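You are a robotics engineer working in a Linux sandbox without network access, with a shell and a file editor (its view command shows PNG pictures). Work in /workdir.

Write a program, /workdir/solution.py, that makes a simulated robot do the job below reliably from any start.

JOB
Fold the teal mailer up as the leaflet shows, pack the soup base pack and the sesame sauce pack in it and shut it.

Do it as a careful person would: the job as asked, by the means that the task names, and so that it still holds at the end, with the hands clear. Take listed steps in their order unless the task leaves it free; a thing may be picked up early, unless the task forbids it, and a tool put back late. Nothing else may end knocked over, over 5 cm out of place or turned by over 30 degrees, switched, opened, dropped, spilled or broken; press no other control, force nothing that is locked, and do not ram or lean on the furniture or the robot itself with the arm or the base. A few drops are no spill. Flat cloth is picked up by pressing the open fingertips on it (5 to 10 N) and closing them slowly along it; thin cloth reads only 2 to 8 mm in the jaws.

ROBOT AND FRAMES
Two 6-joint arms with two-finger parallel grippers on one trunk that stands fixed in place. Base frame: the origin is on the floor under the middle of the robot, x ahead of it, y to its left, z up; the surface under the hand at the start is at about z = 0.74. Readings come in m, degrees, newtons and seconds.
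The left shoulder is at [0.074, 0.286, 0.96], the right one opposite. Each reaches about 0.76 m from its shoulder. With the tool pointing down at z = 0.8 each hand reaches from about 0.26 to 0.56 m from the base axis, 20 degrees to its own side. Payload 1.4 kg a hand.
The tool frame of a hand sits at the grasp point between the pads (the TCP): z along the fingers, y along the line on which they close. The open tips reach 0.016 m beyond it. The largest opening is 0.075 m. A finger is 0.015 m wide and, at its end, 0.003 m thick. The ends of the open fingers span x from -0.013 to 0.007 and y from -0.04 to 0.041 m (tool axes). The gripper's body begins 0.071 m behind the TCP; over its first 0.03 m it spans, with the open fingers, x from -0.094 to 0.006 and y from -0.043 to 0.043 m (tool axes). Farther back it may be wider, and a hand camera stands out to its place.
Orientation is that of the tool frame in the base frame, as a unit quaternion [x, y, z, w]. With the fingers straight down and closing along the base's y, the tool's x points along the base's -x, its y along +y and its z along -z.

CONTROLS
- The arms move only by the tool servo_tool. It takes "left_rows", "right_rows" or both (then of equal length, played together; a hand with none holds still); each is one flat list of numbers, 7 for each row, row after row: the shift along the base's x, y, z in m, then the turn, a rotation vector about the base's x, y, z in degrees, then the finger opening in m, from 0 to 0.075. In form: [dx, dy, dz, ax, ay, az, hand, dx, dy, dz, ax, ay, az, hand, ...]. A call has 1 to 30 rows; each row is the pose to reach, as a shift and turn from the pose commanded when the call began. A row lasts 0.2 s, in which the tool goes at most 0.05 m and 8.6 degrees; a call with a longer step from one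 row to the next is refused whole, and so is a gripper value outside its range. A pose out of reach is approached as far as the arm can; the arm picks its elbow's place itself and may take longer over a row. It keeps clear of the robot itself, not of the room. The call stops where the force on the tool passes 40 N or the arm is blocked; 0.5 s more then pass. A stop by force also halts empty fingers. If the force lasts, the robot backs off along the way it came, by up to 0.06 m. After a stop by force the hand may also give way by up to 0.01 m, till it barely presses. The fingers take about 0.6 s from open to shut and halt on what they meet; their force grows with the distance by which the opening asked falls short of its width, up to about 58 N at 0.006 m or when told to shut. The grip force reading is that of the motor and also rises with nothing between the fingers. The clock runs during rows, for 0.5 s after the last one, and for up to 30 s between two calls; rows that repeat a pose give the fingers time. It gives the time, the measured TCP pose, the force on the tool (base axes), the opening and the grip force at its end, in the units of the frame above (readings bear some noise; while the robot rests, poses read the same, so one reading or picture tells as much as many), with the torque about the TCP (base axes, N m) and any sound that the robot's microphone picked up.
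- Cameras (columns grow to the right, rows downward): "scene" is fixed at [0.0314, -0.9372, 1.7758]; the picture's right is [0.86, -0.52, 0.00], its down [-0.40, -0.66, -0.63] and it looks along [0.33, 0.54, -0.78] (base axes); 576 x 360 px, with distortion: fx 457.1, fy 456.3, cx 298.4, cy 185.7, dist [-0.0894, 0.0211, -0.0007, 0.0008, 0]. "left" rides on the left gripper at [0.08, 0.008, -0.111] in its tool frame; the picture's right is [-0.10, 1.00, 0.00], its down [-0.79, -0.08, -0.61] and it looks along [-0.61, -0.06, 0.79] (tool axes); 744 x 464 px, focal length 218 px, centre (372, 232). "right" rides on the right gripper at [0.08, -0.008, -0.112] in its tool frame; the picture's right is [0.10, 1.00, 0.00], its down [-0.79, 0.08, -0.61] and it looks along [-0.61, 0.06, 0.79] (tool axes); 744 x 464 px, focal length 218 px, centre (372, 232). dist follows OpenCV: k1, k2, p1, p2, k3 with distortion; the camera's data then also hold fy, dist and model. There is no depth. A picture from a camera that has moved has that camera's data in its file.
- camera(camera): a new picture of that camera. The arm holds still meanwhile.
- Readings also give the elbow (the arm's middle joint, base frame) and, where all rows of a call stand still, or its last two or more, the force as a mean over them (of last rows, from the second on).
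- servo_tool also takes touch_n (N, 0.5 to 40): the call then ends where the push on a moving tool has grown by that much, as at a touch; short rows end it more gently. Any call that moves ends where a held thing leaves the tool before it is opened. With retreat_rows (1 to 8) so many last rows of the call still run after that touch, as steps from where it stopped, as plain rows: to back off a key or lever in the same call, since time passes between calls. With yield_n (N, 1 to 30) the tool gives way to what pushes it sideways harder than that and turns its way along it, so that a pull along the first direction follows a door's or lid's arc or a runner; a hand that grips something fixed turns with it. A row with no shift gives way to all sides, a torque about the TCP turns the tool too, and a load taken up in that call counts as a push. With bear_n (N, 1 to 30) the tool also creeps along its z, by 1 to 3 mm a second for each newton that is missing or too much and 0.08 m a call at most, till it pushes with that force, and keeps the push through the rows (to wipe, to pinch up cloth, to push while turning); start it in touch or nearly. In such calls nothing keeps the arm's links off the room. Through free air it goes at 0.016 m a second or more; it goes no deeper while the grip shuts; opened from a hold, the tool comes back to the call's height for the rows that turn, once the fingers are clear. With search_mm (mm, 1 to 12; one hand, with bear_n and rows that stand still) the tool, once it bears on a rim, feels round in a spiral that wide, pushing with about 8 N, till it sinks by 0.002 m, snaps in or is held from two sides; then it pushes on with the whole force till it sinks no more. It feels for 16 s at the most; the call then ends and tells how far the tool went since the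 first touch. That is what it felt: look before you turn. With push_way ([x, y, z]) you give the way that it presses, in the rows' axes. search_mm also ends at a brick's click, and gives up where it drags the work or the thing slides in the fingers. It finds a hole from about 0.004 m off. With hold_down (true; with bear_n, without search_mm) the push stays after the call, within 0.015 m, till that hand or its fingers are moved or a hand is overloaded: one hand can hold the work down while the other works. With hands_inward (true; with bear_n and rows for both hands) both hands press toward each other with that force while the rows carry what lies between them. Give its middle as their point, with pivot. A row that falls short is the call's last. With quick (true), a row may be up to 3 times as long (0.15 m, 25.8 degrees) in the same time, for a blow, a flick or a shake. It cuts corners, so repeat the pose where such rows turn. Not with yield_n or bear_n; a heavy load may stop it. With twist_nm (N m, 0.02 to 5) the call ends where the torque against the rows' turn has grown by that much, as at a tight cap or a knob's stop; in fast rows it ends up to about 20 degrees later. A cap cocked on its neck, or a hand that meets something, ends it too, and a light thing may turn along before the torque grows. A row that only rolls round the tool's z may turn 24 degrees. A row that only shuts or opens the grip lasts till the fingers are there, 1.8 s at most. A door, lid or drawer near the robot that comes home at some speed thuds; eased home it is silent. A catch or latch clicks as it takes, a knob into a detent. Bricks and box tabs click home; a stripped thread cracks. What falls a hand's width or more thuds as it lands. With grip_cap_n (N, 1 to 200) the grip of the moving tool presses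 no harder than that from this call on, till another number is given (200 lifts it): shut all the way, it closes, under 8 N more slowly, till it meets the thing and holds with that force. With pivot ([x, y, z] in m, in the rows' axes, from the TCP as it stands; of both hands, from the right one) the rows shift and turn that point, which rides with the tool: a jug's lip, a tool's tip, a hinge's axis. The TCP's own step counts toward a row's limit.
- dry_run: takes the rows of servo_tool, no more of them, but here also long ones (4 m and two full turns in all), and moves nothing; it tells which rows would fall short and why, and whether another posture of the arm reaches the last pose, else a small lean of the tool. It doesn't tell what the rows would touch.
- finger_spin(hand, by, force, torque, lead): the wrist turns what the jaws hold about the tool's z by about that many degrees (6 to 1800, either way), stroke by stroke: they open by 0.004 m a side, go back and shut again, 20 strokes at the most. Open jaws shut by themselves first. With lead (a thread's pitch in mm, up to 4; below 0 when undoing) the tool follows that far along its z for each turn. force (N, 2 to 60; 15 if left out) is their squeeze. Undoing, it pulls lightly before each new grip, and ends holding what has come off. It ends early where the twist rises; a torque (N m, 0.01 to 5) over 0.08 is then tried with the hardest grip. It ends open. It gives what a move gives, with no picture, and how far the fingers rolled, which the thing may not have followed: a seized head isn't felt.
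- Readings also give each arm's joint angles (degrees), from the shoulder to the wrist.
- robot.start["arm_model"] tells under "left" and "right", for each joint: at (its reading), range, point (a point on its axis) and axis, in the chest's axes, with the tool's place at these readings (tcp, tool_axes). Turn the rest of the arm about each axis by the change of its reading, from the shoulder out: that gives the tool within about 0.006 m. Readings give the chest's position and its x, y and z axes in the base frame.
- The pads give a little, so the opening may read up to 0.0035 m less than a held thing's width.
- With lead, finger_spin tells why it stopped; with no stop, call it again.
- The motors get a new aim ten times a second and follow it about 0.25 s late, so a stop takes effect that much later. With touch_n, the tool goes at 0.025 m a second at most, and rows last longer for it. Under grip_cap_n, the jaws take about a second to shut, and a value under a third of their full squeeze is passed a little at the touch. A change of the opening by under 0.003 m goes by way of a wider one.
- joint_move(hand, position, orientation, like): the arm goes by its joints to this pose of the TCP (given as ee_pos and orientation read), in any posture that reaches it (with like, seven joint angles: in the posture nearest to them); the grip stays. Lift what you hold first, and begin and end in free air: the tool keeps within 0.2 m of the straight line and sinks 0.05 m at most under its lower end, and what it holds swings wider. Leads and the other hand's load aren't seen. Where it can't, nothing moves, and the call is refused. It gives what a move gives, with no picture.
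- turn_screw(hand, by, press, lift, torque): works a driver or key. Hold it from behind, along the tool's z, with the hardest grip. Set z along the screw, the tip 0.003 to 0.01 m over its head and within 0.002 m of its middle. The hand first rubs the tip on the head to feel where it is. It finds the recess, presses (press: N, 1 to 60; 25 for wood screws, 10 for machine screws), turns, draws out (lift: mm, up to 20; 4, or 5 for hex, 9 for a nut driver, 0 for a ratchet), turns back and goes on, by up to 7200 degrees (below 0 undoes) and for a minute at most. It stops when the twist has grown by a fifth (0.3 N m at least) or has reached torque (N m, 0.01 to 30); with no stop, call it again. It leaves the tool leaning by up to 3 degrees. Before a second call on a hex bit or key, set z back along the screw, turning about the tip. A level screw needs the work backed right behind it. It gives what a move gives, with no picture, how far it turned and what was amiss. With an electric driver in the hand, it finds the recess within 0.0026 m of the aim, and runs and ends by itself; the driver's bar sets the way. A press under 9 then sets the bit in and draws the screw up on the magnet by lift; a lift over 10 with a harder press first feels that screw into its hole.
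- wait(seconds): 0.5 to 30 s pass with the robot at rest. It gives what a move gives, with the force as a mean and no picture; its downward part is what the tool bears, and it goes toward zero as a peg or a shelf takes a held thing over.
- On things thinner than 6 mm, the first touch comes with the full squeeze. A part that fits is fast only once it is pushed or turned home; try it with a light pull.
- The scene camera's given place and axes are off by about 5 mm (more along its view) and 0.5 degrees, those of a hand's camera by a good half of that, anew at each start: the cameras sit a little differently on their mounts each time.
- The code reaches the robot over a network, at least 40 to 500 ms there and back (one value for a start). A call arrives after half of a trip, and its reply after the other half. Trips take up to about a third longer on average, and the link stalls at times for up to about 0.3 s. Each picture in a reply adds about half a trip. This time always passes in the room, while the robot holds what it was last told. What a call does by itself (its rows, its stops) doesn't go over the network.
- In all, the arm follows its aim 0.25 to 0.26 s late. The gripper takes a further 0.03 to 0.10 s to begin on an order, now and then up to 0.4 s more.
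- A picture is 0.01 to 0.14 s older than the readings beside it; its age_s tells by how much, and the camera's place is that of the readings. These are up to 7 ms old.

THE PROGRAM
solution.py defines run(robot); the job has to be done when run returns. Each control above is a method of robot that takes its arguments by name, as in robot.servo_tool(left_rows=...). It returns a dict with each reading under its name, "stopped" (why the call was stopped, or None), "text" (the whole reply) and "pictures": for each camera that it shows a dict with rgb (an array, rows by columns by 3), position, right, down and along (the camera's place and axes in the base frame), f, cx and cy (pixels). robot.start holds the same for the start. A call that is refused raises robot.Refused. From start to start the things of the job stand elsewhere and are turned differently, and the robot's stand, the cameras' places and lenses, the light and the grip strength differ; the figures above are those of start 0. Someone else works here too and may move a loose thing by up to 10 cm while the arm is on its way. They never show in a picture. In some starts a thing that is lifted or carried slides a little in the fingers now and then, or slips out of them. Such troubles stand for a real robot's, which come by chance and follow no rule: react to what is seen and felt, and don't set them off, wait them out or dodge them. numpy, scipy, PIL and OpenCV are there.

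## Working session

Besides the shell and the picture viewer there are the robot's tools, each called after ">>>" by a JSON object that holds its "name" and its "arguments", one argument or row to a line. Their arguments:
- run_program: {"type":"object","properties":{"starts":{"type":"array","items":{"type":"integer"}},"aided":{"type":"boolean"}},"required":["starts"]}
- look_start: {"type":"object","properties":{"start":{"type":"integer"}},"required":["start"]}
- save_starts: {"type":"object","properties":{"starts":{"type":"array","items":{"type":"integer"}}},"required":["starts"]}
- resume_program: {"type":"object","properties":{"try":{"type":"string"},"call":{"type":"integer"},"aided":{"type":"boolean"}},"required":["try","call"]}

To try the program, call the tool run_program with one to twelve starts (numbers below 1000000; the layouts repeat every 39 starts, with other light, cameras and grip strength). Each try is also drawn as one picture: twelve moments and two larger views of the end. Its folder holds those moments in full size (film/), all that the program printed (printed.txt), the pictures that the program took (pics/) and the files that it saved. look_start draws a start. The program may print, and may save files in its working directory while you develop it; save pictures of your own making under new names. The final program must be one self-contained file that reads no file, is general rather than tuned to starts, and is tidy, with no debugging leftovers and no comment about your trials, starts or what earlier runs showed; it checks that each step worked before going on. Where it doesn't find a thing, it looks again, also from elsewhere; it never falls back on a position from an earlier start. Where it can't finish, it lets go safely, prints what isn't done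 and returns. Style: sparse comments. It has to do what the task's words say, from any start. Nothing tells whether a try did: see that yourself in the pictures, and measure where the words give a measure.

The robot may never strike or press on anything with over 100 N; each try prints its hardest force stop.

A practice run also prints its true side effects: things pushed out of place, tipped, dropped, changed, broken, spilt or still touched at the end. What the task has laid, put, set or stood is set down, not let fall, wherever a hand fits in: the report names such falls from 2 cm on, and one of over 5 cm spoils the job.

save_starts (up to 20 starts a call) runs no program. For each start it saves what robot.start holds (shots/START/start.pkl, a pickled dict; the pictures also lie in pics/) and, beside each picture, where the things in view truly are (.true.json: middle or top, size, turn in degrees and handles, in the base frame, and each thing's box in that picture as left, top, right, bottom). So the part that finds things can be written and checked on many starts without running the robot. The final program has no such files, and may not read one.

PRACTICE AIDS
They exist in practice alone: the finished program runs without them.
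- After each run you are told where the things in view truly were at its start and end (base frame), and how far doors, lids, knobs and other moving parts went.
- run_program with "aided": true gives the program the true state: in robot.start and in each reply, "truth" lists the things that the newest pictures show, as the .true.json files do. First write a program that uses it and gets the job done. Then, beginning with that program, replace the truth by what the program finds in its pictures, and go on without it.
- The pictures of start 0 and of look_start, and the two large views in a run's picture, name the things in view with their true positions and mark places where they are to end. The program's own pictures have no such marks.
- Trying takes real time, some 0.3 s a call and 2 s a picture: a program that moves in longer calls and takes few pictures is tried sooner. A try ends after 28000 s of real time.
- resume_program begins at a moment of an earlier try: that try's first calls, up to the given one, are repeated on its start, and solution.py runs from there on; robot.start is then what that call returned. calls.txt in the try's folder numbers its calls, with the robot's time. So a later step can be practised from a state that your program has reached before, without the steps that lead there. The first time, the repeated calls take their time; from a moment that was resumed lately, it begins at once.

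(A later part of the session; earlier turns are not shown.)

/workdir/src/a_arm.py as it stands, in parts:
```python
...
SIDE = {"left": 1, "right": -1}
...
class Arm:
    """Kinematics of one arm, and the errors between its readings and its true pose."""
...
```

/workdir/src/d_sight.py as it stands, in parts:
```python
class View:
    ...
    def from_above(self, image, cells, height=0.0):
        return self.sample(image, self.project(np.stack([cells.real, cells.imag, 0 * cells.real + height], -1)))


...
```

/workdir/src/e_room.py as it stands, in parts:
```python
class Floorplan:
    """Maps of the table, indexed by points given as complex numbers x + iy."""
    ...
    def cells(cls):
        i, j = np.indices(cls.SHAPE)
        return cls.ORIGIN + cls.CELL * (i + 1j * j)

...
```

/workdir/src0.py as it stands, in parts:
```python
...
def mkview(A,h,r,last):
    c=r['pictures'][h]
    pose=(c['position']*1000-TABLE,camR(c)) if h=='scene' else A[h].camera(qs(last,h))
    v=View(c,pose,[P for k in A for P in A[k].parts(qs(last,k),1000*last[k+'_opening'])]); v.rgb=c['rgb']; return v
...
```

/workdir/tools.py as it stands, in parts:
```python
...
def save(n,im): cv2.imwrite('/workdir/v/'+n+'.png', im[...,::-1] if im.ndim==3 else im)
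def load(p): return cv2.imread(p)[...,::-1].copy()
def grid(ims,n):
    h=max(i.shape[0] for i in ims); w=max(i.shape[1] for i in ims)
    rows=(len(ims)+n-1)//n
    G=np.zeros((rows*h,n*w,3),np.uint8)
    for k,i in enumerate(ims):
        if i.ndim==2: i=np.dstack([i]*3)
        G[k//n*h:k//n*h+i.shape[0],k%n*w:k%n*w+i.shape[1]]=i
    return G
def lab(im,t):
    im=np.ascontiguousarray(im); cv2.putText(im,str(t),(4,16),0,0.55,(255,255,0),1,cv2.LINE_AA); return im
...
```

```bash
cd /workdir; for s in 19 17 6 27 30 33 14 26; do echo == $s; sed -n '2,2p' runs/070_start$s/log.txt | cut -c1-250 | sed -E 's/ +/ /g'; done; tail -4 runs/070_start6/log.txt | cut -c1-200
cat > /tmp/l.py <<'E'
import sys; sys.path.insert(0,'/workdir')
from src0 import *
ims=[]
for s in (19,17,27,30,33,14,26):
    d=f'runs/070_start{s}/'; L=pickle.load(open(d+'log.pkl','rb')); C=pickle.load(open(d+'cal.pkl','rb')); A={h:Arm(h) for h in SIDE}
    for h in A: A[h].errors=C['errors'][h]
    V=[mkview(A,*l[1:4]) for l in L[-5:]]; cells=Floorplan.cells()
    S=np.array([np.where(v.from_above(v.free,cells)[...,None]>.9,v.from_above(v.rgb,cells),np.nan) for v in V])
    ims.append(lab(np.nan_to_num(np.nanmedian(S,0)).astype(np.uint8)[::-1,::-1],s))
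    if s==26: ims+=[np.nan_to_num(x).astype(np.uint8)[::-1,::-1] for x in S]
save('a',cv2.resize(grid(ims,4),None,fx=1.3,fy=1.3))
E
python3 /tmp/l.py 2>/dev/null
```

```text
== 19
[1.3 1.2 1.9 0.8 1.2 0.8 1. 1.6 0.4 0.8 0.6 0.9 0.6 1.3 0.9 0.6 0.5 1.2 0.6 0.9 0.5]
== 17
[2.2 0.9 0.7 0.6 0.9 1. 0.8 0.6 0.6 0.7 1.2 0.9 1.4 1.4 0.7 0.9 1.3 0.4 1.3 0.7 0.8 1.1 0.7]
== 6
EXC Traceback (most recent call last):
== 27
[1. 0.7 0.9 1.1 0.4 1.5 0.8 1. 0.7 0.9 1.6 1.7 2.4 0.7 1.3 1.6 0.5 1.1 1.9 1.2 0.6 2. 1.5]
== 30
[1.7 0.9 1.2 1.5 0.4 0.9 1.1 0.6 1.4 1.6 1.2 0.6 1. 0.7 0.9 1. 0.8 0.8 1.2 0.7 0.8 1.2 1.1 0.4]
== 33
[1.4 1.3 0.7 1. 1.5 1.3 0.5 1.1 0.9 0.9 0.7 1.4 0.8 1.2 0.6 1.1 1.1 1. 1.4 0.8 0.8 1.5 1.2 1.4]
== 14
[1.2 1.8 0.4 1. 1. 0.6 0.8 1.6 0.5 0.7 0.7 0.7 1. 0.6 0.8 1.3 0.7 1.2 2.1 1. 0.8 1.3 1.3 0.5]
== 26
[0.8 1.5 1.1 1.3 1.5 1. 0.8 1.5 0.8 0.7 1. 0.4 0.9 0.9 0.5 1.1 0.8 0.8 0.8 0.7 1. 1. 1.1 0.6]
  File "solution.py", line 349, in move
    raise Failed(f"the {name} hand cannot reach {np.round(pose.p)} {np.round(q)}")
<run_path>.Failed: the left hand cannot reach [ 373. -119.  147.] [45. 68. 20. 78. 70. 20.]
```

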